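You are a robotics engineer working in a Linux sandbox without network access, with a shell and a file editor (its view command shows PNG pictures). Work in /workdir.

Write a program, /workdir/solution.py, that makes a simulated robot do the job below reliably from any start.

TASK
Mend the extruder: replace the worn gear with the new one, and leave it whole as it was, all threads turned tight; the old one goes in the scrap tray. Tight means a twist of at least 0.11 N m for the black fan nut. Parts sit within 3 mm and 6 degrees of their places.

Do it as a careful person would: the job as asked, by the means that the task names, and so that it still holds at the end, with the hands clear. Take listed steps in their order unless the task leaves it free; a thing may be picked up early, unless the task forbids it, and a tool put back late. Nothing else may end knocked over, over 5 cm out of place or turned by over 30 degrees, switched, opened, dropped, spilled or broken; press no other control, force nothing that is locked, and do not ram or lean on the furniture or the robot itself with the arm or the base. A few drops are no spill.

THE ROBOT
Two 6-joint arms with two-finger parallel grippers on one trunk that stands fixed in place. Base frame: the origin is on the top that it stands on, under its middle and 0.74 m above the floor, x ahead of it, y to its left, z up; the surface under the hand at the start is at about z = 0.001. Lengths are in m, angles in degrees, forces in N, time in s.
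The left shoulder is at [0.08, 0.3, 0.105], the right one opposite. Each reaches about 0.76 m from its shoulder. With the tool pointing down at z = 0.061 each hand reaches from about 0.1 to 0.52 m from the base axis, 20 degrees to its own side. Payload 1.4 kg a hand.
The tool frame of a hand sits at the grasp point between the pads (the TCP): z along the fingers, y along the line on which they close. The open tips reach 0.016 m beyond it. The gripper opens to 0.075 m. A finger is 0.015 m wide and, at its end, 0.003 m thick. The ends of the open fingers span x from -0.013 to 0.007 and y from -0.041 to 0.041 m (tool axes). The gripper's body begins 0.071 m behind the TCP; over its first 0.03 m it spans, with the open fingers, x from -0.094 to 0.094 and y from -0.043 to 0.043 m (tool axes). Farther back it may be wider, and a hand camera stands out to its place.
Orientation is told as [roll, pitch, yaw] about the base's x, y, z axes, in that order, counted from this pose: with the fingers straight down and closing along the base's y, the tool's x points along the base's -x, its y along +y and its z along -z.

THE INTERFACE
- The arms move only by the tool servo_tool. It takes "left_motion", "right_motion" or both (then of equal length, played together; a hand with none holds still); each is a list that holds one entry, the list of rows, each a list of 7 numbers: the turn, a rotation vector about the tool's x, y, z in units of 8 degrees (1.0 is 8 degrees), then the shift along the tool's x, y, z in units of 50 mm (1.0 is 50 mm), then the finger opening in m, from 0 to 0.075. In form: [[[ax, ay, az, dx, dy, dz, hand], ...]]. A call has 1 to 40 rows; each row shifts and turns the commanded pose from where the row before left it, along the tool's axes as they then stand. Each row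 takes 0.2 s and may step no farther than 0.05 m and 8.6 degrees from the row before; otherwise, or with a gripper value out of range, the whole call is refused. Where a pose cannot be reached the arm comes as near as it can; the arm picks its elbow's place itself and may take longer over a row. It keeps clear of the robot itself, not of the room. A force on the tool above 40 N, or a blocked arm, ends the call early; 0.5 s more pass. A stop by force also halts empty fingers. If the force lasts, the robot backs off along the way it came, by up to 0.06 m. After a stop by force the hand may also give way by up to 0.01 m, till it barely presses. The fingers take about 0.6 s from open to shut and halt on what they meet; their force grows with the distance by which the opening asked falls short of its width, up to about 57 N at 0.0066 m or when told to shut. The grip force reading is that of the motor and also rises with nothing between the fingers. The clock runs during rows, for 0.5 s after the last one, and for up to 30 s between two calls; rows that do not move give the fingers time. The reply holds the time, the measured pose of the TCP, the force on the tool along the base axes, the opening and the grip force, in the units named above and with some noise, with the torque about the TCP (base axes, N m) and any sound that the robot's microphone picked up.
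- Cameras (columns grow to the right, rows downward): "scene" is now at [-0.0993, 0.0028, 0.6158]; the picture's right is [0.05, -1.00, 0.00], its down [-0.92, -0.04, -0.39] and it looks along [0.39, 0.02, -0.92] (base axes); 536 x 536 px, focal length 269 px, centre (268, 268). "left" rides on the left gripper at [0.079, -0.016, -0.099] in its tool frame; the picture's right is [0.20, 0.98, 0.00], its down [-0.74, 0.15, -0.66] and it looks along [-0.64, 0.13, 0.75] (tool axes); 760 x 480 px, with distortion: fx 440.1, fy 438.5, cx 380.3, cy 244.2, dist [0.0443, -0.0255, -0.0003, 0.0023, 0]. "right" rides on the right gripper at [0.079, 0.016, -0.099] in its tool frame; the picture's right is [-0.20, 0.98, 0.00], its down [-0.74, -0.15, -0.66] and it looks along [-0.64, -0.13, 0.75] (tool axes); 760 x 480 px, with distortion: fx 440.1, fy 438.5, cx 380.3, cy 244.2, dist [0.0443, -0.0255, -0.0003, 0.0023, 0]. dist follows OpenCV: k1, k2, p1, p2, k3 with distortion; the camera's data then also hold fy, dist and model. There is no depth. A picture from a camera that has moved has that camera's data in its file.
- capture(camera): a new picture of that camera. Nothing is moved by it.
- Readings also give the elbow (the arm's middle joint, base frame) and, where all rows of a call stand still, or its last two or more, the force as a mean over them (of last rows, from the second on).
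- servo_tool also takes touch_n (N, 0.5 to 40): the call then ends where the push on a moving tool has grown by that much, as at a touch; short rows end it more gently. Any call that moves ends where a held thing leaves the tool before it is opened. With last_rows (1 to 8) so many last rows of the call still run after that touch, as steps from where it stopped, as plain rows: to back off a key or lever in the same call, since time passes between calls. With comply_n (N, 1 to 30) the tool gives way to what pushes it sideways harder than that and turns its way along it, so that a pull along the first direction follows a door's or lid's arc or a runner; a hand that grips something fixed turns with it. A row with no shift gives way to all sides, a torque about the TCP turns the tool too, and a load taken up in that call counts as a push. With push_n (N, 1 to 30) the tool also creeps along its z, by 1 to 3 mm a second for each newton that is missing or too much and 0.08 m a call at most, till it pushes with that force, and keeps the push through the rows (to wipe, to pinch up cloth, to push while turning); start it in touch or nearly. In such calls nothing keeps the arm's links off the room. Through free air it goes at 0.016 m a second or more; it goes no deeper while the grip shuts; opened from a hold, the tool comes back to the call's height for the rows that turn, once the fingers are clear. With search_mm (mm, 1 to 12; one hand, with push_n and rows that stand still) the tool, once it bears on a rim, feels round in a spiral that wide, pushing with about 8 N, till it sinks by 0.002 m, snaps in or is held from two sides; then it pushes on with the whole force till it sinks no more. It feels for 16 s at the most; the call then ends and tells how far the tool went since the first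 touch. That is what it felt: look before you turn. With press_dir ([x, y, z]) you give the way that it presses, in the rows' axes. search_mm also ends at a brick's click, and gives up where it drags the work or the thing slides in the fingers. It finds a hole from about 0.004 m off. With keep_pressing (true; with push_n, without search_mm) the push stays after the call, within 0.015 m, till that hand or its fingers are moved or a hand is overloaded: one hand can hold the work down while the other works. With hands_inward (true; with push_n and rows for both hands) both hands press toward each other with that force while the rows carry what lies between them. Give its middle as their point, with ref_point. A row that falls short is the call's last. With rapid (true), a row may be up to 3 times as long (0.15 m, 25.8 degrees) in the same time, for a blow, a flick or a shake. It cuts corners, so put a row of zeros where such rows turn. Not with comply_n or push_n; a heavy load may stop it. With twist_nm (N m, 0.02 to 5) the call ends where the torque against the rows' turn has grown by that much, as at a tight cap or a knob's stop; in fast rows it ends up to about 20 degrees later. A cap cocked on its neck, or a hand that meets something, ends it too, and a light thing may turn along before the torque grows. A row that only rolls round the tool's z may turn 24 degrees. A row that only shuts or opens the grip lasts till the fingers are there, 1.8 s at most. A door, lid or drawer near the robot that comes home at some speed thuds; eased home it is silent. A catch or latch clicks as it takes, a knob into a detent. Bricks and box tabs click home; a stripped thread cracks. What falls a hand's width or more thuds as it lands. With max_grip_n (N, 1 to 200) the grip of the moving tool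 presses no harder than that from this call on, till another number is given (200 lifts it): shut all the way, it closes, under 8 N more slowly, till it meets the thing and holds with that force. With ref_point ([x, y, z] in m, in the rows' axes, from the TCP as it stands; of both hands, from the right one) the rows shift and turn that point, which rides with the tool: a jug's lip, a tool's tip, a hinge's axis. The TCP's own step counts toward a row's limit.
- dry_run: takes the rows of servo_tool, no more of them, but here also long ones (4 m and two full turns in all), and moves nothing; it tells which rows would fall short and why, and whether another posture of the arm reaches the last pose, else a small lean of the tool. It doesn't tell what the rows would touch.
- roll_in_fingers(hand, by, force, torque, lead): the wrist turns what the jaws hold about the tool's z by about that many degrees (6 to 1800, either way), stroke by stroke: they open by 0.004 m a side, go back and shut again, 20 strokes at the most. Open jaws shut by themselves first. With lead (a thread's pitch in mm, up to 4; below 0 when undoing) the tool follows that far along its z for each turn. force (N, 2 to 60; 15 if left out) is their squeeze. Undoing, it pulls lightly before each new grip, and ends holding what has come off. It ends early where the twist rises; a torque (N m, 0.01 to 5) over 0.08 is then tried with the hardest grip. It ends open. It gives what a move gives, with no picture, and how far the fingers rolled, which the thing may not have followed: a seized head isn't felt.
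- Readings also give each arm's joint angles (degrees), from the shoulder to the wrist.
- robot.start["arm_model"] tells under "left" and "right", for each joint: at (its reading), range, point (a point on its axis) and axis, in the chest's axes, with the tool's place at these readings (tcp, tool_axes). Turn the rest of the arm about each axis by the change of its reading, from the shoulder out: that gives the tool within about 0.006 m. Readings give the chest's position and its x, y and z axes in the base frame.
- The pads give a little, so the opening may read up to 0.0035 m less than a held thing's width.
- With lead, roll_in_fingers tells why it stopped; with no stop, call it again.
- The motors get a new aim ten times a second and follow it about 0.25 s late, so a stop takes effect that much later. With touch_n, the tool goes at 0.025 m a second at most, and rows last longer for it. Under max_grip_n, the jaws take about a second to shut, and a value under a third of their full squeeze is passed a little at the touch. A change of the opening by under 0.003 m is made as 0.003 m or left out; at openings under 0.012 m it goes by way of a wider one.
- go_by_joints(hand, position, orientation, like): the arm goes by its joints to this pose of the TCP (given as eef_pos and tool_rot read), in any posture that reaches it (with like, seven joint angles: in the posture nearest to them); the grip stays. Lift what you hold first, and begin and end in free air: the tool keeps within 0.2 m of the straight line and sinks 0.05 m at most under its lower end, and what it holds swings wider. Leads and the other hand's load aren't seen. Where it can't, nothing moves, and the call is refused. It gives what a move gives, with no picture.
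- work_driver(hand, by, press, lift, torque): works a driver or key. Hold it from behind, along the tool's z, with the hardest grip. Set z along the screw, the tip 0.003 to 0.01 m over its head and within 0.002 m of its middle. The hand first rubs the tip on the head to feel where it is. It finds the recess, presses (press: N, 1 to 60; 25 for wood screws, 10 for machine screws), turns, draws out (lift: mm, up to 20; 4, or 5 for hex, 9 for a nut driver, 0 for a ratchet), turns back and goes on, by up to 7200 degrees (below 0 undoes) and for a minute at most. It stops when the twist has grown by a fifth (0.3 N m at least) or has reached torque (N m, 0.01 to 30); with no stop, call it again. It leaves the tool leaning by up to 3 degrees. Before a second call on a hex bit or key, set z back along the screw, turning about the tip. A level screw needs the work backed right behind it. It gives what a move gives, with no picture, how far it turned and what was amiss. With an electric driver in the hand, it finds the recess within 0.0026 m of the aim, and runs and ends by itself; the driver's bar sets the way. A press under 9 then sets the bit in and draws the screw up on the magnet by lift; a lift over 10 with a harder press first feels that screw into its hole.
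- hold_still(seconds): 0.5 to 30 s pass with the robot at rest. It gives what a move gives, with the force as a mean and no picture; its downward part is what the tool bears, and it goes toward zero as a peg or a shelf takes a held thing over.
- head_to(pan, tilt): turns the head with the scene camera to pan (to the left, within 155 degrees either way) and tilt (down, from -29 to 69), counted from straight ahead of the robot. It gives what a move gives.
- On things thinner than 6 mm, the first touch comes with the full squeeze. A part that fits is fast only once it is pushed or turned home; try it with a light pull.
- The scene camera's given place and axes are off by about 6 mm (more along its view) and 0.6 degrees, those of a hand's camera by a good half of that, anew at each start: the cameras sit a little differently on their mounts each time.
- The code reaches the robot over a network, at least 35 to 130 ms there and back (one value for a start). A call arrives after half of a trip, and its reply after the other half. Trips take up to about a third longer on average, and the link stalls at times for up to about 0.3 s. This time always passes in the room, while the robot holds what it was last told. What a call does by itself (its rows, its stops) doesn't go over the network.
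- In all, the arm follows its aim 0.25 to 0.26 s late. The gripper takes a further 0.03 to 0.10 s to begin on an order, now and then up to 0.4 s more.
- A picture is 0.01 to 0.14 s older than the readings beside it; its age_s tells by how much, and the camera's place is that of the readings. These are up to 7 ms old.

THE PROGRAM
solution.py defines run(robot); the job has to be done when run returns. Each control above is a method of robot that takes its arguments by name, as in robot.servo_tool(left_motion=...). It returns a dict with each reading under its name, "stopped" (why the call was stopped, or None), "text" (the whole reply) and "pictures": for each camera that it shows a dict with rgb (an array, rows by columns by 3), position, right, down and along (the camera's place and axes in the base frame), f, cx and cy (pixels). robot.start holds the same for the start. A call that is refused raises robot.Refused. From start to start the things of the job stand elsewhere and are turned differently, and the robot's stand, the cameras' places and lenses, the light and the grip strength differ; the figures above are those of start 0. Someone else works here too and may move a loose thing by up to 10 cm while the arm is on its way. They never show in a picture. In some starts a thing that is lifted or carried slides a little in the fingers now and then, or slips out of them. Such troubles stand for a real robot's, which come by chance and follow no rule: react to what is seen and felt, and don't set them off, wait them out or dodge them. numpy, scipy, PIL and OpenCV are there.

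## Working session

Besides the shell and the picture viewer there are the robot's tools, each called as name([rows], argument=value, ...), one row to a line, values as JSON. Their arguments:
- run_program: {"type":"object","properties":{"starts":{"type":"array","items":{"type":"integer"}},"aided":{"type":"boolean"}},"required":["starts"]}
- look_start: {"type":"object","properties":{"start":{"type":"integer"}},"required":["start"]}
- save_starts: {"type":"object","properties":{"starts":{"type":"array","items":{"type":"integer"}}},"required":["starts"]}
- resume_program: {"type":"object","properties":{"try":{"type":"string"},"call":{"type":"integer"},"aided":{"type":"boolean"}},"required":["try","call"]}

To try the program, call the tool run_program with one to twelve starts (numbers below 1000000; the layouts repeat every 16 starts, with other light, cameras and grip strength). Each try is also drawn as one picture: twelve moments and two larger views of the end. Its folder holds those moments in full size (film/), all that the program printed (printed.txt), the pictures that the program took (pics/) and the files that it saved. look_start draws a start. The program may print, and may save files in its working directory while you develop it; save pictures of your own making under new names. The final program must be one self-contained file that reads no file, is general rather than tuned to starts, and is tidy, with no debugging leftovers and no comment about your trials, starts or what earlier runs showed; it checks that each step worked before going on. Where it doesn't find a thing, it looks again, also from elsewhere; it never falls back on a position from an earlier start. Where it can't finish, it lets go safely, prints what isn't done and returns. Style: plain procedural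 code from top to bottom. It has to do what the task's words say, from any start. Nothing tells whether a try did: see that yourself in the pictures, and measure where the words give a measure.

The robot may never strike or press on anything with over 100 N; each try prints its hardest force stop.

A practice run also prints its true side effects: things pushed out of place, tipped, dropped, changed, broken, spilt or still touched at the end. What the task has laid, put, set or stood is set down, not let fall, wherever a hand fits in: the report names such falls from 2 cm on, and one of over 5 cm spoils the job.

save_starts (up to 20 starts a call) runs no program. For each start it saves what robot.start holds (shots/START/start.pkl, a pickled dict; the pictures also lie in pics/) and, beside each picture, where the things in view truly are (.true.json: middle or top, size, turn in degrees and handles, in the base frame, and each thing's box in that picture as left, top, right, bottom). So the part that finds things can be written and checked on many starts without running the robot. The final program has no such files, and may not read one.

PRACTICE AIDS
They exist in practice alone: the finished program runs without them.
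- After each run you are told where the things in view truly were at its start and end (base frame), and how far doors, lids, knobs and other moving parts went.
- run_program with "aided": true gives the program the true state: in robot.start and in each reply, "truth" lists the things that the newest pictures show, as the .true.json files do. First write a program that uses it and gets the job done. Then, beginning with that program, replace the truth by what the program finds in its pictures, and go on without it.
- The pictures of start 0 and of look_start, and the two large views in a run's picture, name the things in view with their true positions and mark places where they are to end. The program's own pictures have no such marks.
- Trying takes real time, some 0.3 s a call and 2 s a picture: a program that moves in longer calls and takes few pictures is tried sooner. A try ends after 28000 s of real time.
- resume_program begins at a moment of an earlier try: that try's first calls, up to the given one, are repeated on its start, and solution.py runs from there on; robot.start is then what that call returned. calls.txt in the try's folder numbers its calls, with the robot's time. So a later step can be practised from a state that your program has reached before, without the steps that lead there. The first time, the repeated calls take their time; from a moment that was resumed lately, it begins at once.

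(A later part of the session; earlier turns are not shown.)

```bash
cd /workdir; grep -E "TRIAL|DROP|MISHAP" runs/014_start*/log.txt | cut -c1-260; cat dev/e13*.py
```

```text
runs/014_start19/log.txt:[346 616] TRIAL 5 30 gear 0.07 bearing 0.08 0.015
runs/014_start19/log.txt:[368 640] TRIAL 2.5 30 gear 0.062 bearing 0.082 0.014
runs/014_start19/log.txt:[390 664] TRIAL 5 12 gear 0.062 bearing 0.08 0.015
runs/014_start19/log.txt:[411 686] TRIAL 5 30 gear 0.062 bearing 0.081 0.014
runs/014_start19/log.txt:[433 709] TRIAL 6.5 30 gear 0.062 bearing 0.081 0.014
runs/014_start19/log.txt:[454 731] TRIAL 2.5 30 gear 0.062 bearing 0.082 0.014
runs/014_start19/log.txt:[496 785] MISHAP the worn gear slipped out of the fingers
runs/014_start19/log.txt:[523 820] MISHAP the cover is not where it was
runs/014_start19/log.txt:[546 848] DROP heat sink 54 [-139.0, -171.5, 7.0] -167.0 177
runs/014_start19/log.txt:[548 850] DROP heat sink 54 [-139.0, -171.5, 7.0] -167.0 177
runs/014_start19/log.txt:[550 852] DROP heat sink 54 [-139.0, -171.5, 7.0] -167.0 177
runs/014_start19/log.txt:[552 855] DROP heat sink close [-139.0, -171.5, 7.0] -167.0 177
runs/014_start19/log.txt:[575 889] DROP fan guard 69 [171.0, 90.5, 5.0] -92.0 180
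runs/014_start19/log.txt:[577 892] DROP fan guard 69 [171.0, 90.5, 5.0] -92.0 180
runs/014_start19/log.txt:[579 898] DROP fan guard 69 [171.0, 90.5, 5.0] -92.0 180
runs/014_start19/log.txt:[581 903] DROP fan guard close [171.0, 90.5, 5.0] -92.0 180
runs/014_start19/log.txt:[602 940] DROP new gear 73 [-203.0, 70.5, 7.0] 172.0 0
runs/014_start19/log.txt:[604 941] DROP new gear 73 [-203.0, 70.5, 7.0] 172.0 0
runs/014_start19/log.txt:[606 950] DROP new gear 73 [-203.0, 70.5, 7.0] 172.0 0
runs/014_start19/log.txt:[608 958] DROP new gear close [-203.0, 70.5, 7.0] 172.0 0
runs/014_start19/log.txt:[629 989] DROP bearing 87 [-96.0, -82.5, 9.0] -161.0 90
runs/014_start19/log.txt:[631 990] DROP bearing 87 [-96.0, -82.5, 9.0] -161.0 90
runs/014_start19/log.txt:[633 992] DROP bearing 87 [-96.0, -82.5, 9.0] -161.0 90
runs/014_start19/log.txt:[635 994] DROP bearing close [-96.0, -82.5, 9.0] -161.0 90
runs/014_start19/log.txt:[657 1024] DROP far nut 59 [151.0, 158.5, 10.0] -90.0 45
runs/014_start19/log.txt:[659 1027] DROP far nut 59 [151.0, 158.5, 10.0] -90.0 45
runs/014_start19/log.txt:[661 1032] DROP far nut 59 [151.0, 158.5, 10.0] -90.0 45
runs/014_start19/log.txt:[663 1036] DROP far nut close [151.0, 158.5, 10.0] -90.0 45
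runs/014_start19/log.txt:[679 1059] MISHAP the fan slipped out of the fingers
runs/014_start19/log.txt:[702 1095] DROP worn gear 48 [-84.0, 45.5, 10.0] -145.0 90
runs/014_start19/log.txt:[704 1096] DROP worn gear 48 [-84.0, 45.5, 10.0] -145.0 90
runs/014_start19/log.txt:[706 1102] DROP worn gear close [-84.0, 45.5, 10.0] -145.0 90
runs/014_start21/log.txt:[339 627] TRIAL 5 30 gear 0.062 bearing 0.081 0.015
runs/014_start21/log.txt:[358 648] TRIAL 2.5 30 gear 0.062 bearing 0.081 0.014
runs/014_start21/log.txt:[379 672] TRIAL 5 12 gear 0.062 bearing 0.081 0.015
runs/014_start21/log.txt:[397 692] TRIAL 5 30 gear 0.062 bearing 0.081 0.014
runs/014_start21/log.txt:[418 715] TRIAL 6.5 30 gear 0.062 bearing 0.081 0.014
runs/014_start21/log.txt:[437 737] TRIAL 2.5 30 gear 0.062 bearing 0.081 0.014
runs/014_start21/log.txt:[509 839] DROP fan 63 [-84.0, -88.5, 14.0] -162.0 22
runs/014_start21/log.txt:[511 841] DROP fan 63 [-84.0, -88.5, 14.0] -162.0 22
runs/014_start21/log.txt:[513 843] DROP fan 63 [-84.0, -88.5, 14.0] -162.0 22
runs/014_start21/log.txt:[515 845] DROP fan close [-84.0, -88.5, 14.0] -162.0 22
runs/014_start21/log.txt:[535 880] DROP far nut 85 [130.0, 175.5, 8.0] 159.0 0
runs/014_start21/log.txt:[537 883] DROP far nut 85 [130.0, 175.5, 8.0] 159.0 0
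runs/014_start21/log.txt:[539 889] DROP far nut 85 [130.0, 175.5, 8.0] 159.0 0
runs/014_start21/log.txt:[541 893] DROP far nut close [130.0, 175.5, 8.0] 159.0 0
runs/014_start21/log.txt:[562 922] DROP bearing 64 [11.0, 95.5, 6.0] -98.0 0
runs/014_start21/log.txt:[564 926] DROP bearing 64 [11.0, 95.5, 6.0] -98.0 0
runs/014_start21/log.txt:[566 932] DROP bearing 64 [11.0, 95.5, 6.0] -98.0 0
runs/014_start21/log.txt:[568 936] DROP bearing close [11.0, 95.5, 6.0] -98.0 0
runs/014_start21/log.txt:[590 962] DROP fan guard 55 [156.0, -16.5, 5.0] -93.0 180
runs/014_start21/log.txt:[592 964] DROP fan guard 55 [156.0, -16.5, 5.0] -93.0 180
runs/014_start21/log.txt:[594 968] DROP fan guard 55 [156.0, -16.5, 5.0] -93.0 180
runs/014_start21/log.txt:[596 970] DROP fan guard close [156.0, -16.5, 5.0] -93.0 180
runs/014_start21/log.txt:[617 1006] DROP worn gear 78 [78.0, 112.5, 9.0] 157.0 180
runs/014_start21/log.txt:[619 1010] DROP worn gear 78 [78.0, 112.5, 9.0] 157.0 180
runs/014_start21/log.txt:[621 1016] DROP worn gear 78 [78.0, 112.5, 9.0] 157.0 180
runs/014_start21/log.txt:[623 1020] DROP worn gear close [78.0, 112.5, 9.0] 157.0 180
runs/014_start21/log.txt:[644 1046] DROP cover 52 [159.0, 20.5, 10.0] -128.0 173
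runs/014_start21/log.txt:[646 1049] DROP cover 52 [159.0, 20.5, 10.0] -128.0 173
runs/014_start21/log.txt:[648 1054] DROP cover 52 [159.0, 20.5, 10.0] -128.0 173
runs/014_start21/log.txt:[650 1056] DROP cover close [159.0, 20.5, 10.0] -128.0 173
runs/014_start21/log.txt:[671 1085] DROP heat sink 41 [107.0, 50.5, 8.0] -128.0 0
runs/014_start21/log.txt:[673 1089] DROP heat sink 41 [107.0, 50.5, 8.0] -128.0 0
runs/014_start21/log.txt:[675 1095] DROP heat sink 41 [107.0, 50.5, 8.0] -128.0 0
runs/014_start21/log.txt:[677 1099] DROP heat sink close [107.0, 50.5, 8.0] -128.0 0
runs/014_start21/log.txt:[687 1118] MISHAP the new gear is not where it was
runs/014_start23/log.txt:[323 598] TRIAL 5 30 gear 0.069 bearing 0.079 0.015
runs/014_start23/log.txt:[341 618] TRIAL 2.5 30 gear 0.062 bearing 0.08 0.014
runs/014_start23/log.txt:[360 638] TRIAL 5 12 gear 0.062 bearing 0.081 0.015
runs/014_start23/log.txt:[378 657] TRIAL 5 30 gear 0.062 bearing 0.081 0.014
runs/014_start23/log.txt:[397 678] TRIAL 6.5 30 gear 0.062 bearing 0.081 0.014
runs/014_start23/log.txt:[414 696] TRIAL 2.5 30 gear 0.062 bearing 0.08 0.014
runs/014_start23/log.txt:[482 786] DROP cover 49 [181.0, 94.5, 11.0] -92.0 165
runs/014_start23/log.txt:[484 790] DROP cover 49 [181.0, 94.5, 11.0] -92.0 165
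runs/014_start23/log.txt:[486 796] DROP cover 49 [181.0, 94.5, 11.0] -92.0 165
runs/014_start23/log.txt:[488 801] DROP cover close [181.0, 94.5, 11.0] -92.0 165
runs/014_start23/log.txt:[509 831] DROP fan guard 55 [89.0, -244.5, 5.0] 170.0 180
runs/014_start23/log.txt:[511 835] DROP fan guard 55 [89.0, -244.5, 5.0] 170.0 180
runs/014_start23/log.txt:[513 840] DROP fan guard 55 [89.0, -244.5, 5.0] 170.0 180
runs/014_start23/log.txt:[536 878] DROP worn gear 92 [-71.0, -181.5, 10.0] 36.0 90
runs/014_start23/log.txt:[538 879] DROP worn gear 92 [-71.0, -181.5, 10.0] 36.0 90
runs/014_start23/log.txt:[540 882] DROP worn gear 92 [-71.0, -181.5, 10.0] 36.0 90
runs/014_start23/log.txt:[542 886] DROP worn gear close [-71.0, -181.5, 10.0] 36.0 90
runs/014_start23/log.txt:[562 916] DROP fan 58 [190.0, 178.5, 16.0] -92.0 153
runs/014_start23/log.txt:[564 918] DROP fan 58 [190.0, 178.5, 16.0] -92.0 153
runs/014_start23/log.txt:[566 923] DROP fan 58 [190.0, 178.5, 16.0] -92.0 153
runs/014_start23/log.txt:[568 926] DROP fan close [190.0, 178.5, 16.0] -92.0 153
runs/014_start23/log.txt:[590 962] DROP new gear 67 [-38.0, -140.5, 9.0] 3.0 0
runs/014_start23/log.txt:[592 968] DROP new gear 67 [-38.0, -140.5, 9.0] 3.0 0
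runs/014_start23/log.txt:[594 975] DROP new gear 67 [-38.0, -140.5, 9.0] 3.0 0
runs/014_start23/log.txt:[596 978] DROP new gear close [-38.0, -140.5, 9.0] 3.0 0
runs/014_start23/log.txt:[617 1002] DROP far nut 50 [-135.0, -162.5, 8.0] 160.0 90
runs/014_start23/log.txt:[619 1005] DROP far nut 50 [-135.0, -162.5, 8.0] 160.0 90
runs/014_start23/log.txt:[621 1010] DROP far nut 50 [-135.0, -162.5, 8.0] 160.0 90
runs/014_start23/log.txt:[623 1013] DROP far nut close [-135.0, -162.5, 8.0] 160.0 90
runs/014_start23/log.txt:[642 1041] DROP heat sink 43 [168.0, 120.5, 16.0] -95.0 161
runs/014_start23/log.txt:[644 1044] DROP heat sink 43 [168.0, 120.5, 16.0] -95.0 161
runs/014_start23/log.txt:[646 1050] DROP heat sink 43 [168.0, 120.5, 16.0] -95.0 161
runs/014_start23/log.txt:[648 1056] DROP heat sink close [168.0, 120.5, 16.0] -95.0 161
runs/014_start23/log.txt:[668 1090] DROP bearing 72 [-85.0, -74.5, 6.0] 151.0 180
runs/014_start23/log.txt:[670 1092] DROP bearing 72 [-85.0, -74.5, 6.0] 151.0 180
runs/014_start23/log.txt:[672 1098] DROP bearing 72 [-85.0, -74.5, 6.0] 151.0 180
runs/014_start23/log.txt:[674 1100] DROP bearing close [-85.0, -74.5, 6.0] 151.0 180
runs/014_start24/log.txt:[333 610] TRIAL 5 30 gear 0.062 bearing 0.08 0.015
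runs/014_start24/log.txt:[350 628] TRIAL 2.5 30 gear 0.071 bearing 0.081 0.015
runs/014_start24/log.txt:[365 644] TRIAL 5 12 gear 0.062 bearing 0.08 0.015
runs/014_start24/log.txt:[385 666] TRIAL 5 30 gear 0.062 bearing 0.08 0.015
runs/014_start24/log.txt:[404 685] TRIAL 6.5 30 gear 0.062 bearing 0.08 0.015
runs/014_start24/log.txt:[420 702] TRIAL 2.5 30 gear 0.062 bearing 0.08 0.015
runs/014_start24/log.txt:[492 793] DROP far nut 43 [154.0, 150.5, 10.0] 82.0 90
runs/014_start24/log.txt:[494 797] DROP far nut 43 [154.0, 150.5, 10.0] 82.0 90
runs/014_start24/log.txt:[496 802] DROP far nut 43 [154.0, 150.5, 10.0] 82.0 90
runs/014_start24/log.txt:[498 804] DROP far nut close [154.0, 150.5, 10.0] 82.0 90
runs/014_start24/log.txt:[511 821] MISHAP 'NoneType' object is not subscriptable
runs/014_start24/log.txt:[534 862] DROP new gear 90 [100.0, 127.5, 10.0] 86.0 90
runs/014_start24/log.txt:[536 865] DROP new gear 90 [100.0, 127.5, 10.0] 86.0 90
runs/014_start24/log.txt:[538 872] DROP new gear 90 [100.0, 127.5, 10.0] 86.0 90
runs/014_start24/log.txt:[540 875] DROP new gear close [100.0, 127.5, 10.0] 86.0 90
runs/014_start24/log.txt:[560 908] DROP bearing 71 [98.0, 71.5, 6.0] 19.0 0
runs/014_start24/log.txt:[562 911] DROP bearing 71 [98.0, 71.5, 6.0] 19.0 0
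runs/014_start24/log.txt:[564 917] DROP bearing 71 [98.0, 71.5, 6.0] 19.0 0
runs/014_start24/log.txt:[566 920] DROP bearing close [98.0, 71.5, 6.0] 19.0 0
runs/014_start24/log.txt:[587 950] DROP cover 72 [177.0, 157.5, 14.0] 134.0 155
runs/014_start24/log.txt:[589 952] DROP cover 72 [177.0, 157.5, 14.0] 134.0 155
runs/014_start24/log.txt:[591 957] DROP cover 72 [177.0, 157.5, 14.0] 134.0 155
runs/014_start24/log.txt:[593 963] DROP cover close [177.0, 157.5, 14.0] 134.0 155
runs/014_start24/log.txt:[615 989] DROP fan guard 48 [179.0, 56.5, 11.0] -96.0 23
runs/014_start24/log.txt:[617 992] DROP fan guard 48 [179.0, 56.5, 11.0] -96.0 23
runs/014_start24/log.txt:[619 998] DROP fan guard 48 [179.0, 56.5, 11.0] -96.0 23
runs/014_start24/log.txt:[621 1003] DROP fan guard close [179.0, 56.5, 11.0] -96.0 23
runs/014_start24/log.txt:[642 1042] DROP fan 85 [-104.0, -40.5, 7.0] -71.0 180
runs/014_start24/log.txt:[644 1047] DROP fan 85 [-104.0, -40.5, 7.0] -71.0 180
runs/014_start24/log.txt:[646 1052] DROP fan 85 [-104.0, -40.5, 7.0] -71.0 180
runs/014_start24/log.txt:[648 1054] DROP fan close [-104.0, -40.5, 7.0] -71.0 180
runs/014_start24/log.txt:[670 1090] DROP worn gear 71 [51.0, 226.5, 10.0] -103.0 90
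runs/014_start24/log.txt:[672 1091] DROP worn gear 71 [51.0, 226.5, 10.0] -103.0 90
runs/014_start24/log.txt:[675 1102] DROP worn gear 71 [51.0, 226.5, 10.0] -103.0 90
runs/014_start24/log.txt:[677 1105] DROP worn gear close [51.0, 226.5, 10.0] -103.0 90
runs/014_start25/log.txt:[340 650] TRIAL 5 30 gear 0.062 bearing 0.08 0.015
runs/014_start25/log.txt:[359 672] TRIAL 2.5 30 gear 0.062 bearing 0.081 0.014
runs/014_start25/log.txt:[375 690] TRIAL 5 12 gear 0.062 bearing 0.081 0.015
runs/014_start25/log.txt:[394 711] TRIAL 5 30 gear 0.062 bearing 0.082 0.014
runs/014_start25/log.txt:[412 732] TRIAL 6.5 30 gear 0.062 bearing 0.081 0.014
runs/014_start25/log.txt:[427 750] MISHAP the fingers did not get round the bearing
runs/014_start25/log.txt:[495 864] DROP new gear 79 [-136.0, -144.5, 8.0] -164.0 90
runs/014_start25/log.txt:[497 866] DROP new gear 79 [-136.0, -144.5, 8.0] -164.0 90
runs/014_start25/log.txt:[499 876] DROP new gear 79 [-136.0, -144.5, 8.0] -164.0 90
runs/014_start25/log.txt:[501 884] DROP new gear close [-136.0, -144.5, 8.0] -164.0 90
runs/014_start25/log.txt:[520 910] DROP bearing 61 [-148.0, 95.5, 4.0] 55.0 0
runs/014_start25/log.txt:[522 913] DROP bearing 61 [-148.0, 95.5, 4.0] 55.0 0
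runs/014_start25/log.txt:[524 917] DROP bearing 61 [-148.0, 95.5, 4.0] 55.0 0
runs/014_start25/log.txt:[526 919] DROP bearing close [-148.0, 95.5, 4.0] 55.0 0
runs/014_start25/log.txt:[546 952] DROP far nut 71 [-92.0, 4.5, 8.0] -54.0 0
runs/014_start25/log.txt:[548 956] DROP far nut 71 [-92.0, 4.5, 8.0] -54.0 0
runs/014_start25/log.txt:[550 960] DROP far nut 71 [-92.0, 4.5, 8.0] -54.0 0
runs/014_start25/log.txt:[552 962] DROP far nut close [-92.0, 4.5, 8.0] -54.0 0
runs/014_start25/log.txt:[574 1004] DROP worn gear 86 [-257.0, 157.5, 8.0] -11.0 90
runs/014_start25/log.txt:[576 1006] DROP worn gear 86 [-257.0, 157.5, 8.0] -11.0 90
runs/014_start25/log.txt:[578 1010] DROP worn gear 86 [-257.0, 157.5, 8.0] -11.0 90
runs/014_start25/log.txt:[580 1014] DROP worn gear close [-257.0, 157.5, 8.0] -11.0 90
runs/014_start25/log.txt:[601 1051] DROP heat sink 92 [-170.0, 98.5, 10.0] 6.0 168
runs/014_start25/log.txt:[603 1052] DROP heat sink 92 [-170.0, 98.5, 10.0] 6.0 168
runs/014_start25/log.txt:[605 1055] DROP heat sink 92 [-170.0, 98.5, 10.0] 6.0 168
runs/014_start25/log.txt:[607 1057] DROP heat sink close [-170.0, 98.5, 10.0] 6.0 168
runs/014_start25/log.txt:[629 1086] DROP fan 64 [-137.0, 106.5, 14.0] 1.0 155
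runs/014_start25/log.txt:[631 1086] DROP fan 64 [-137.0, 106.5, 14.0] 1.0 155
runs/014_start25/log.txt:[633 1088] DROP fan 64 [-137.0, 106.5, 14.0] 1.0 155
runs/014_start25/log.txt:[635 1090] DROP fan close [-137.0, 106.5, 14.0] 1.0 155
runs/014_start25/log.txt:[657 1125] DROP cover 74 [151.0, -247.5, 6.0] 95.0 0
runs/014_start25/log.txt:[659 1128] DROP cover 74 [151.0, -247.5, 6.0] 95.0 0
runs/014_start25/log.txt:[661 1134] DROP cover 74 [151.0, -247.5, 6.0] 95.0 0
runs/014_start25/log.txt:[663 1138] DROP cover close [151.0, -247.5, 6.0] 95.0 0
runs/014_start25/log.txt:[684 1164] DROP fan guard 49 [133.0, -137.5, 5.0] -71.0 0
runs/014_start25/log.txt:[686 1168] DROP fan guard 49 [133.0, -137.5, 5.0] -71.0 0
runs/014_start25/log.txt:[688 1174] DROP fan guard 49 [133.0, -137.5, 5.0] -71.0 0
runs/014_start25/log.txt:[690 1178] DROP fan guard close [133.0, -137.5, 5.0] -71.0 0
runs/014_start36/log.txt:[338 619] TRIAL 5 30 gear 0.062 bearing 0.082 0.015
runs/014_start36/log.txt:[358 640] TRIAL 2.5 30 gear 0.062 bearing 0.082 0.015
runs/014_start36/log.txt:[378 663] TRIAL 5 12 gear 0.062 bearing 0.081 0.015
runs/014_start36/log.txt:[396 682] TRIAL 5 30 gear 0.062 bearing 0.081 0.015
runs/014_start36/log.txt:[413 700] TRIAL 6.5 30 gear 0.062 bearing 0.08 0.015
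runs/014_start36/log.txt:[431 719] TRIAL 2.5 30 gear 0.071 bearing 0.081 0.015
runs/014_start36/log.txt:[504 823] DROP far nut 65 [-110.0, 68.5, 8.0] 45.0 0
runs/014_start36/log.txt:[506 824] DROP far nut 65 [-110.0, 68.5, 8.0] 45.0 0
runs/014_start36/log.txt:[508 825] DROP far nut 65 [-110.0, 68.5, 8.0] 45.0 0
runs/014_start36/log.txt:[510 827] DROP far nut close [-110.0, 68.5, 8.0] 45.0 0
runs/014_start36/log.txt:[532 855] DROP fan 64 [-54.0, 177.5, 7.0] -21.0 180
runs/014_start36/log.txt:[534 859] DROP fan 64 [-54.0, 177.5, 7.0] -21.0 180
runs/014_start36/log.txt:[536 861] DROP fan 64 [-54.0, 177.5, 7.0] -21.0 180
runs/014_start36/log.txt:[538 863] DROP fan close [-54.0, 177.5, 7.0] -21.0 180
runs/014_start36/log.txt:[558 892] DROP heat sink 69 [-137.0, 184.5, 7.0] -10.0 177
runs/014_start36/log.txt:[560 893] DROP heat sink 69 [-137.0, 184.5, 7.0] -10.0 177
runs/014_start36/log.txt:[562 896] DROP heat sink 69 [-137.0, 184.5, 7.0] -10.0 177
runs/014_start36/log.txt:[564 898] DROP heat sink close [-137.0, 184.5, 7.0] -10.0 177
runs/014_start36/log.txt:[589 931] DROP cover 66 [186.0, -122.5, 15.0] -86.0 153
runs/014_start36/log.txt:[591 934] DROP cover 66 [186.0, -122.5, 15.0] -86.0 153
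runs/014_start36/log.txt:[593 939] DROP cover 66 [186.0, -122.5, 15.0] -86.0 153
runs/014_start36/log.txt:[595 942] DROP cover close [186.0, -122.5, 15.0] -86.0 153
runs/014_start36/log.txt:[616 969] DROP worn gear 47 [140.0, -167.5, 9.0] -6.0 0
runs/014_start36/log.txt:[618 973] DROP worn gear 47 [140.0, -167.5, 9.0] -6.0 0
runs/014_start36/log.txt:[620 979] DROP worn gear 47 [140.0, -167.5, 9.0] -6.0 0
runs/014_start36/log.txt:[622 982] DROP worn gear close [140.0, -167.5, 9.0] -6.0 0
runs/014_start36/log.txt:[643 1016] DROP fan guard 90 [-145.0, 131.5, 3.0] -5.0 0
runs/014_start36/log.txt:[645 1018] DROP fan guard 90 [-145.0, 131.5, 3.0] -5.0 0
runs/014_start36/log.txt:[647 1020] DROP fan guard 90 [-145.0, 131.5, 3.0] -5.0 0
runs/014_start36/log.txt:[649 1022] DROP fan guard close [-145.0, 131.5, 3.0] -5.0 0
runs/014_start36/log.txt:[671 1060] DROP new gear 60 [-64.0, 145.5, 9.0] 3.0 180
runs/014_start36/log.txt:[673 1062] DROP new gear 60 [-64.0, 145.5, 9.0] 3.0 180
runs/014_start36/log.txt:[675 1064] DROP new gear 60 [-64.0, 145.5, 9.0] 3.0 180
runs/014_start36/log.txt:[677 1066] DROP new gear close [-64.0, 145.5, 9.0] 3.0 180
runs/014_start36/log.txt:[699 1093] DROP bearing 40 [-39.0, 132.5, 6.0] -79.0 180
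runs/014_start36/log.txt:[701 1095] DROP bearing 40 [-39.0, 132.5, 6.0] -79.0 180
runs/014_start36/log.txt:[703 1097] DROP bearing 40 [-39.0, 132.5, 6.0] -79.0 180
runs/014_start36/log.txt:[705 1102] DROP bearing close [-39.0, 132.5, 6.0] -79.0 180
runs/014_start39/log.txt:[124 254] MISHAP the near nut slipped out of the fingers
runs/014_start39/log.txt:[330 604] TRIAL 5 30 gear 0.062 bearing 0.081 0.015
runs/014_start39/log.txt:[349 624] TRIAL 2.5 30 gear 0.062 bearing 0.081 0.014
runs/014_start39/log.txt:[368 644] TRIAL 5 12 gear 0.062 bearing 0.081 0.014
runs/014_start39/log.txt:[383 659] TRIAL 5 30 gear 0.062 bearing 0.08 0.014
runs/014_start39/log.txt:[400 677] TRIAL 6.5 30 gear 0.062 bearing 0.08 0.014
runs/014_start39/log.txt:[417 694] TRIAL 2.5 30 gear 0.062 bearing 0.08 0.014
runs/014_start39/log.txt:[484 779] DROP bearing 73 [-34.0, -157.5, 6.0] -75.0 0
runs/014_start39/log.txt:[486 782] DROP bearing 73 [-34.0, -157.5, 6.0] -75.0 0
runs/014_start39/log.txt:[488 788] DROP bearing 73 [-34.0, -157.5, 6.0] -75.0 0
runs/014_start39/log.txt:[490 792] DROP bearing close [-34.0, -157.5, 6.0] -75.0 0
runs/014_start39/log.txt:[510 822] DROP worn gear 48 [187.0, 147.5, 8.0] -91.0 90
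runs/014_start39/log.txt:[512 826] DROP worn gear 48 [187.0, 147.5, 8.0] -91.0 90
runs/014_start39/log.txt:[514 832] DROP worn gear 48 [187.0, 147.5, 8.0] -91.0 90
runs/014_start39/log.txt:[516 835] DROP worn gear close [187.0, 147.5, 8.0] -91.0 90
runs/014_start39/log.txt:[537 869] DROP new gear 56 [-143.0, -107.5, 8.0] -31.0 90
runs/014_start39/log.txt:[539 870] DROP new gear 56 [-143.0, -107.5, 8.0] -31.0 90
runs/014_start39/log.txt:[541 873] DROP new gear close [-143.0, -107.5, 8.0] -31.0 90
runs/014_start39/log.txt:[560 900] DROP far nut 68 [-137.0, -125.5, 6.0] -168.0 180
runs/014_start39/log.txt:[562 903] DROP far nut 68 [-137.0, -125.5, 6.0] -168.0 180
runs/014_start39/log.txt:[564 906] DROP far nut close [-137.0, -125.5, 6.0] -168.0 180
runs/014_start39/log.txt:[584 942] DROP cover 90 [101.0, 127.5, 23.0] -91.0 90
runs/014_start39/log.txt:[586 946] DROP cover 90 [101.0, 127.5, 23.0] -91.0 90
runs/014_start39/log.txt:[588 952] DROP cover 90 [101.0, 127.5, 23.0] -91.0 90
runs/014_start39/log.txt:[590 955] DROP cover close [101.0, 127.5, 23.0] -91.0 90
runs/014_start39/log.txt:[610 984] DROP fan 56 [48.0, -246.5, 7.0] -142.0 180
runs/014_start39/log.txt:[612 986] DROP fan 56 [48.0, -246.5, 7.0] -142.0 180
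runs/014_start39/log.txt:[614 989] DROP fan 56 [48.0, -246.5, 7.0] -142.0 180
runs/014_start39/log.txt:[616 991] DROP fan close [48.0, -246.5, 7.0] -142.0 180
runs/014_start39/log.txt:[637 1028] DROP fan guard 76 [-83.0, -125.5, 5.0] -147.0 0
runs/014_start39/log.txt:[639 1030] DROP fan guard 76 [-83.0, -125.5, 5.0] -147.0 0
runs/014_start39/log.txt:[641 1038] DROP fan guard 76 [-83.0, -125.5, 5.0] -147.0 0
runs/014_start39/log.txt:[643 1041] DROP fan guard close [-83.0, -125.5, 5.0] -147.0 0
runs/014_start39/log.txt:[661 1070] DROP heat sink 71 [160.0, 180.5, 8.0] 132.0 180
runs/014_start39/log.txt:[663 1073] DROP heat sink 71 [160.0, 180.5, 8.0] 132.0 180
runs/014_start39/log.txt:[665 1079] DROP heat sink 71 [160.0, 180.5, 8.0] 132.0 180
runs/014_start39/log.txt:[667 1082] DROP heat sink close [160.0, 180.5, 8.0] 132.0 180
runs/014_start46/log.txt:[331 632] TRIAL 5 30 gear 0.07 bearing 0.08 0.015
runs/014_start46/log.txt:[348 651] TRIAL 2.5 30 gear 0.062 bearing 0.081 0.014
runs/014_start46/log.txt:[367 672] TRIAL 5 12 gear 0.062 bearing 0.08 0.014
runs/014_start46/log.txt:[386 693] TRIAL 5 30 gear 0.062 bearing 0.081 0.014
runs/014_start46/log.txt:[405 714] TRIAL 6.5 30 gear 0.062 bearing 0.081 0.014
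runs/014_start46/log.txt:[424 735] TRIAL 2.5 30 gear 0.062 bearing 0.08 0.014
runs/014_start46/log.txt:[493 831] DROP new gear 51 [157.0, 150.5, 9.0] 146.0 0
runs/014_start46/log.txt:[495 835] DROP new gear 51 [157.0, 150.5, 9.0] 146.0 0
runs/014_start46/log.txt:[497 841] DROP new gear 51 [157.0, 150.5, 9.0] 146.0 0
runs/014_start46/log.txt:[499 846] DROP new gear close [157.0, 150.5, 9.0] 146.0 0
runs/014_start46/log.txt:[517 878] DROP fan 83 [-60.0, -58.5, 12.0] 21.0 14
runs/014_start46/log.txt:[519 882] DROP fan 83 [-60.0, -58.5, 12.0] 21.0 14
runs/014_start46/log.txt:[521 885] DROP fan 83 [-60.0, -58.5, 12.0] 21.0 14
runs/014_start46/log.txt:[523 887] DROP fan close [-60.0, -58.5, 12.0] 21.0 14
runs/014_start46/log.txt:[543 917] DROP heat sink 47 [140.0, 150.5, 16.0] -103.0 154
runs/014_start46/log.txt:[545 918] DROP heat sink 47 [140.0, 150.5, 16.0] -103.0 154
runs/014_start46/log.txt:[547 922] DROP heat sink 47 [140.0, 150.5, 16.0] -103.0 154
runs/014_start46/log.txt:[549 925] DROP heat sink close [140.0, 150.5, 16.0] -103.0 154
runs/014_start46/log.txt:[570 957] DROP worn gear 43 [-141.0, -198.5, 8.0] -166.0 90
runs/014_start46/log.txt:[572 958] DROP worn gear 43 [-141.0, -198.5, 8.0] -166.0 90
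runs/014_start46/log.txt:[574 962] DROP worn gear 43 [-141.0, -198.5, 8.0] -166.0 90
runs/014_start46/log.txt:[576 965] DROP worn gear close [-141.0, -198.5, 8.0] -166.0 90
runs/014_start46/log.txt:[596 1006] DROP far nut 91 [-172.0, -78.5, 6.0] 165.0 180
runs/014_start46/log.txt:[598 1007] DROP far nut 91 [-172.0, -78.5, 6.0] 165.0 180
runs/014_start46/log.txt:[600 1010] DROP far nut 91 [-172.0, -78.5, 6.0] 165.0 180
runs/014_start46/log.txt:[602 1014] DROP far nut close [-172.0, -78.5, 6.0] 165.0 180
runs/014_start46/log.txt:[622 1046] DROP fan guard 72 [107.0, 81.5, 5.0] 144.0 180
runs/014_start46/log.txt:[624 1047] DROP fan guard 72 [107.0, 81.5, 5.0] 144.0 180
runs/014_start46/log.txt:[626 1050] DROP fan guard 72 [107.0, 81.5, 5.0] 144.0 180
runs/014_start46/log.txt:[628 1054] DROP fan guard close [107.0, 81.5, 5.0] 144.0 180
runs/014_start46/log.txt:[647 1085] DROP bearing 64 [-78.0, 4.5, 6.0] -76.0 0
runs/014_start46/log.txt:[649 1086] DROP bearing 64 [-78.0, 4.5, 6.0] -76.0 0
runs/014_start46/log.txt:[651 1090] DROP bearing 64 [-78.0, 4.5, 6.0] -76.0 0
runs/014_start46/log.txt:[653 1092] DROP bearing close [-78.0, 4.5, 6.0] -76.0 0
runs/014_start46/log.txt:[674 1122] DROP cover 63 [94.0, 190.5, 6.0] -100.0 0
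runs/014_start46/log.txt:[676 1126] DROP cover 63 [94.0, 190.5, 6.0] -100.0 0
runs/014_start46/log.txt:[678 1132] DROP cover 63 [94.0, 190.5, 6.0] -100.0 0
runs/014_start46/log.txt:[680 1135] DROP cover close [94.0, 190.5, 6.0] -100.0 0
_bring = bring
def true_of_part(part):
    c = [t for t in DBG.truth if 'centre' in t and part.name.split()[-1] in t['name'].split()[-1:] and (part.kind != 'gear' or part.name == t['name'])]
    c.sort(key=lambda t: np.linalg.norm(np.array(t['centre']) - true_extruder() - rel(part.pose) * MM))
    return c[0] if c else None
def trials(arm, part):
    worn = job.parts[1]
    for bite, force in ((5, 30), (2.5, 30), (5, 12), (5, 30), (6.5, 30), (2.5, 30)):
        try:
            part.bite = bite * MM
            reach_in(arm, part, part.grasp); take_hold(arm, part, force); carry(arm, part)
            z = foot_of(arm)
            slide(arm, shifted(where(arm), UP * 0.009), 0.005)
            job.reply = job.robot.hold_still(seconds=0.5); look(arm)
            t, b = true_of_part(worn), true_of_part(part)
            note('TRIAL', bite, force, 'gear', t and t['centre'][2], 'bearing', b and b['centre'][2], width(arm))
            lower(arm, shifted(where(arm), UP * (z - 0.001 - foot_of(arm))))
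            release(arm, 'seat'); draw_out(arm, part, part.pose[2, 3])
        except Mishap as m:
            note('MISHAP', str(m)); back_off(arm)
    part.bite = 5 * MM
def drops(arm):
    rng = np.random.default_rng(int(abs(job.extruder[0, 3]) * 1e6))
    for part in [job.parts[k] for k in rng.permutation(8)]:
        try:
            pick_from_table(arm, part)
            places = job.bare[(gaps(job.bare[:, :3]) > 0.035) & (job.bare[:, 3] > 0.02) & ~over(job.tray, TRAY, job.bare[:, :3]), :3]
            d = np.linalg.norm((places - arm.points[0])[:, :2], axis=1)
            places = places[(d > 0.27) & (d < 0.42) & (np.linalg.norm(places - job.extruder[:3, 3], axis=1) < 0.22)]
            lean = rng.uniform(40, 95)
            T = first_good((hand_pose(p + UP * 0.125, bearing_of(arm, p), lean) for p in rng.permutation(places)), lambda T: min(slack(arm, T) / 4, gaps(apply(T, hand_points(arm, OPEN))).min() / 0.02))
            travel(arm, T)
            release(arm, 'table'); job.reply = job.robot.hold_still(seconds=2)
            part.pose = upright([*part.pose[:2, 3], FLOOR], 0)
            grip(arm, OPEN); capture('scene')
            for turn in (0, 60, -60):
                t = true_of_part(part)
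                if t: part.pose[:2, 3] = (np.array(t['centre']) - true_extruder() + job.extruder[:3, 3])[:2]
                T = viewpoint(arm, part.pose[:3, 3] + np.r_[rng.uniform(-.04, .04, 2) * (turn != -60), 0], turn)
                if T is not None and arrives(arm, T):
                    look(arm); t = true_of_part(part)
                    note('DROP', part.name, round(lean), t and ((np.array(t['centre']) - true_extruder()) / MM).round(1).tolist(), t and t['yaw'], t and t['tilt'])
            p = part.pose[:3, 3]
            T = hand_pose(p + UP * 0.05, bearing_of(arm, p), 10)
            if t and arrives(arm, T):
                look(arm); note('DROP', part.name, 'close', ((np.array(t['centre']) - true_extruder()) / MM).round(1).tolist(), t['yaw'], t['tilt'])
        except (Mishap, Trouble, TypeError) as m:
            note('MISHAP', str(m)); back_off(arm)
            if arm.held: release(arm, 'lost')
def bring(arm, part, goal):
    if part.kind == 'bearing' and goal == 'table': trials(arm, part)
    if goal == 'tray':
        _bring(arm, part, 'table'); drops(arm); raise SystemExit
    _bring(arm, part, goal)
_run = run
def run(robot):
    try: _run(robot)
    except SystemExit: pass
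def print(*a, **k):
    if 'file' in k: __builtins__['print'](*a, **k) if isinstance(__builtins__, dict) else __builtins__.print(*a, **k)
```

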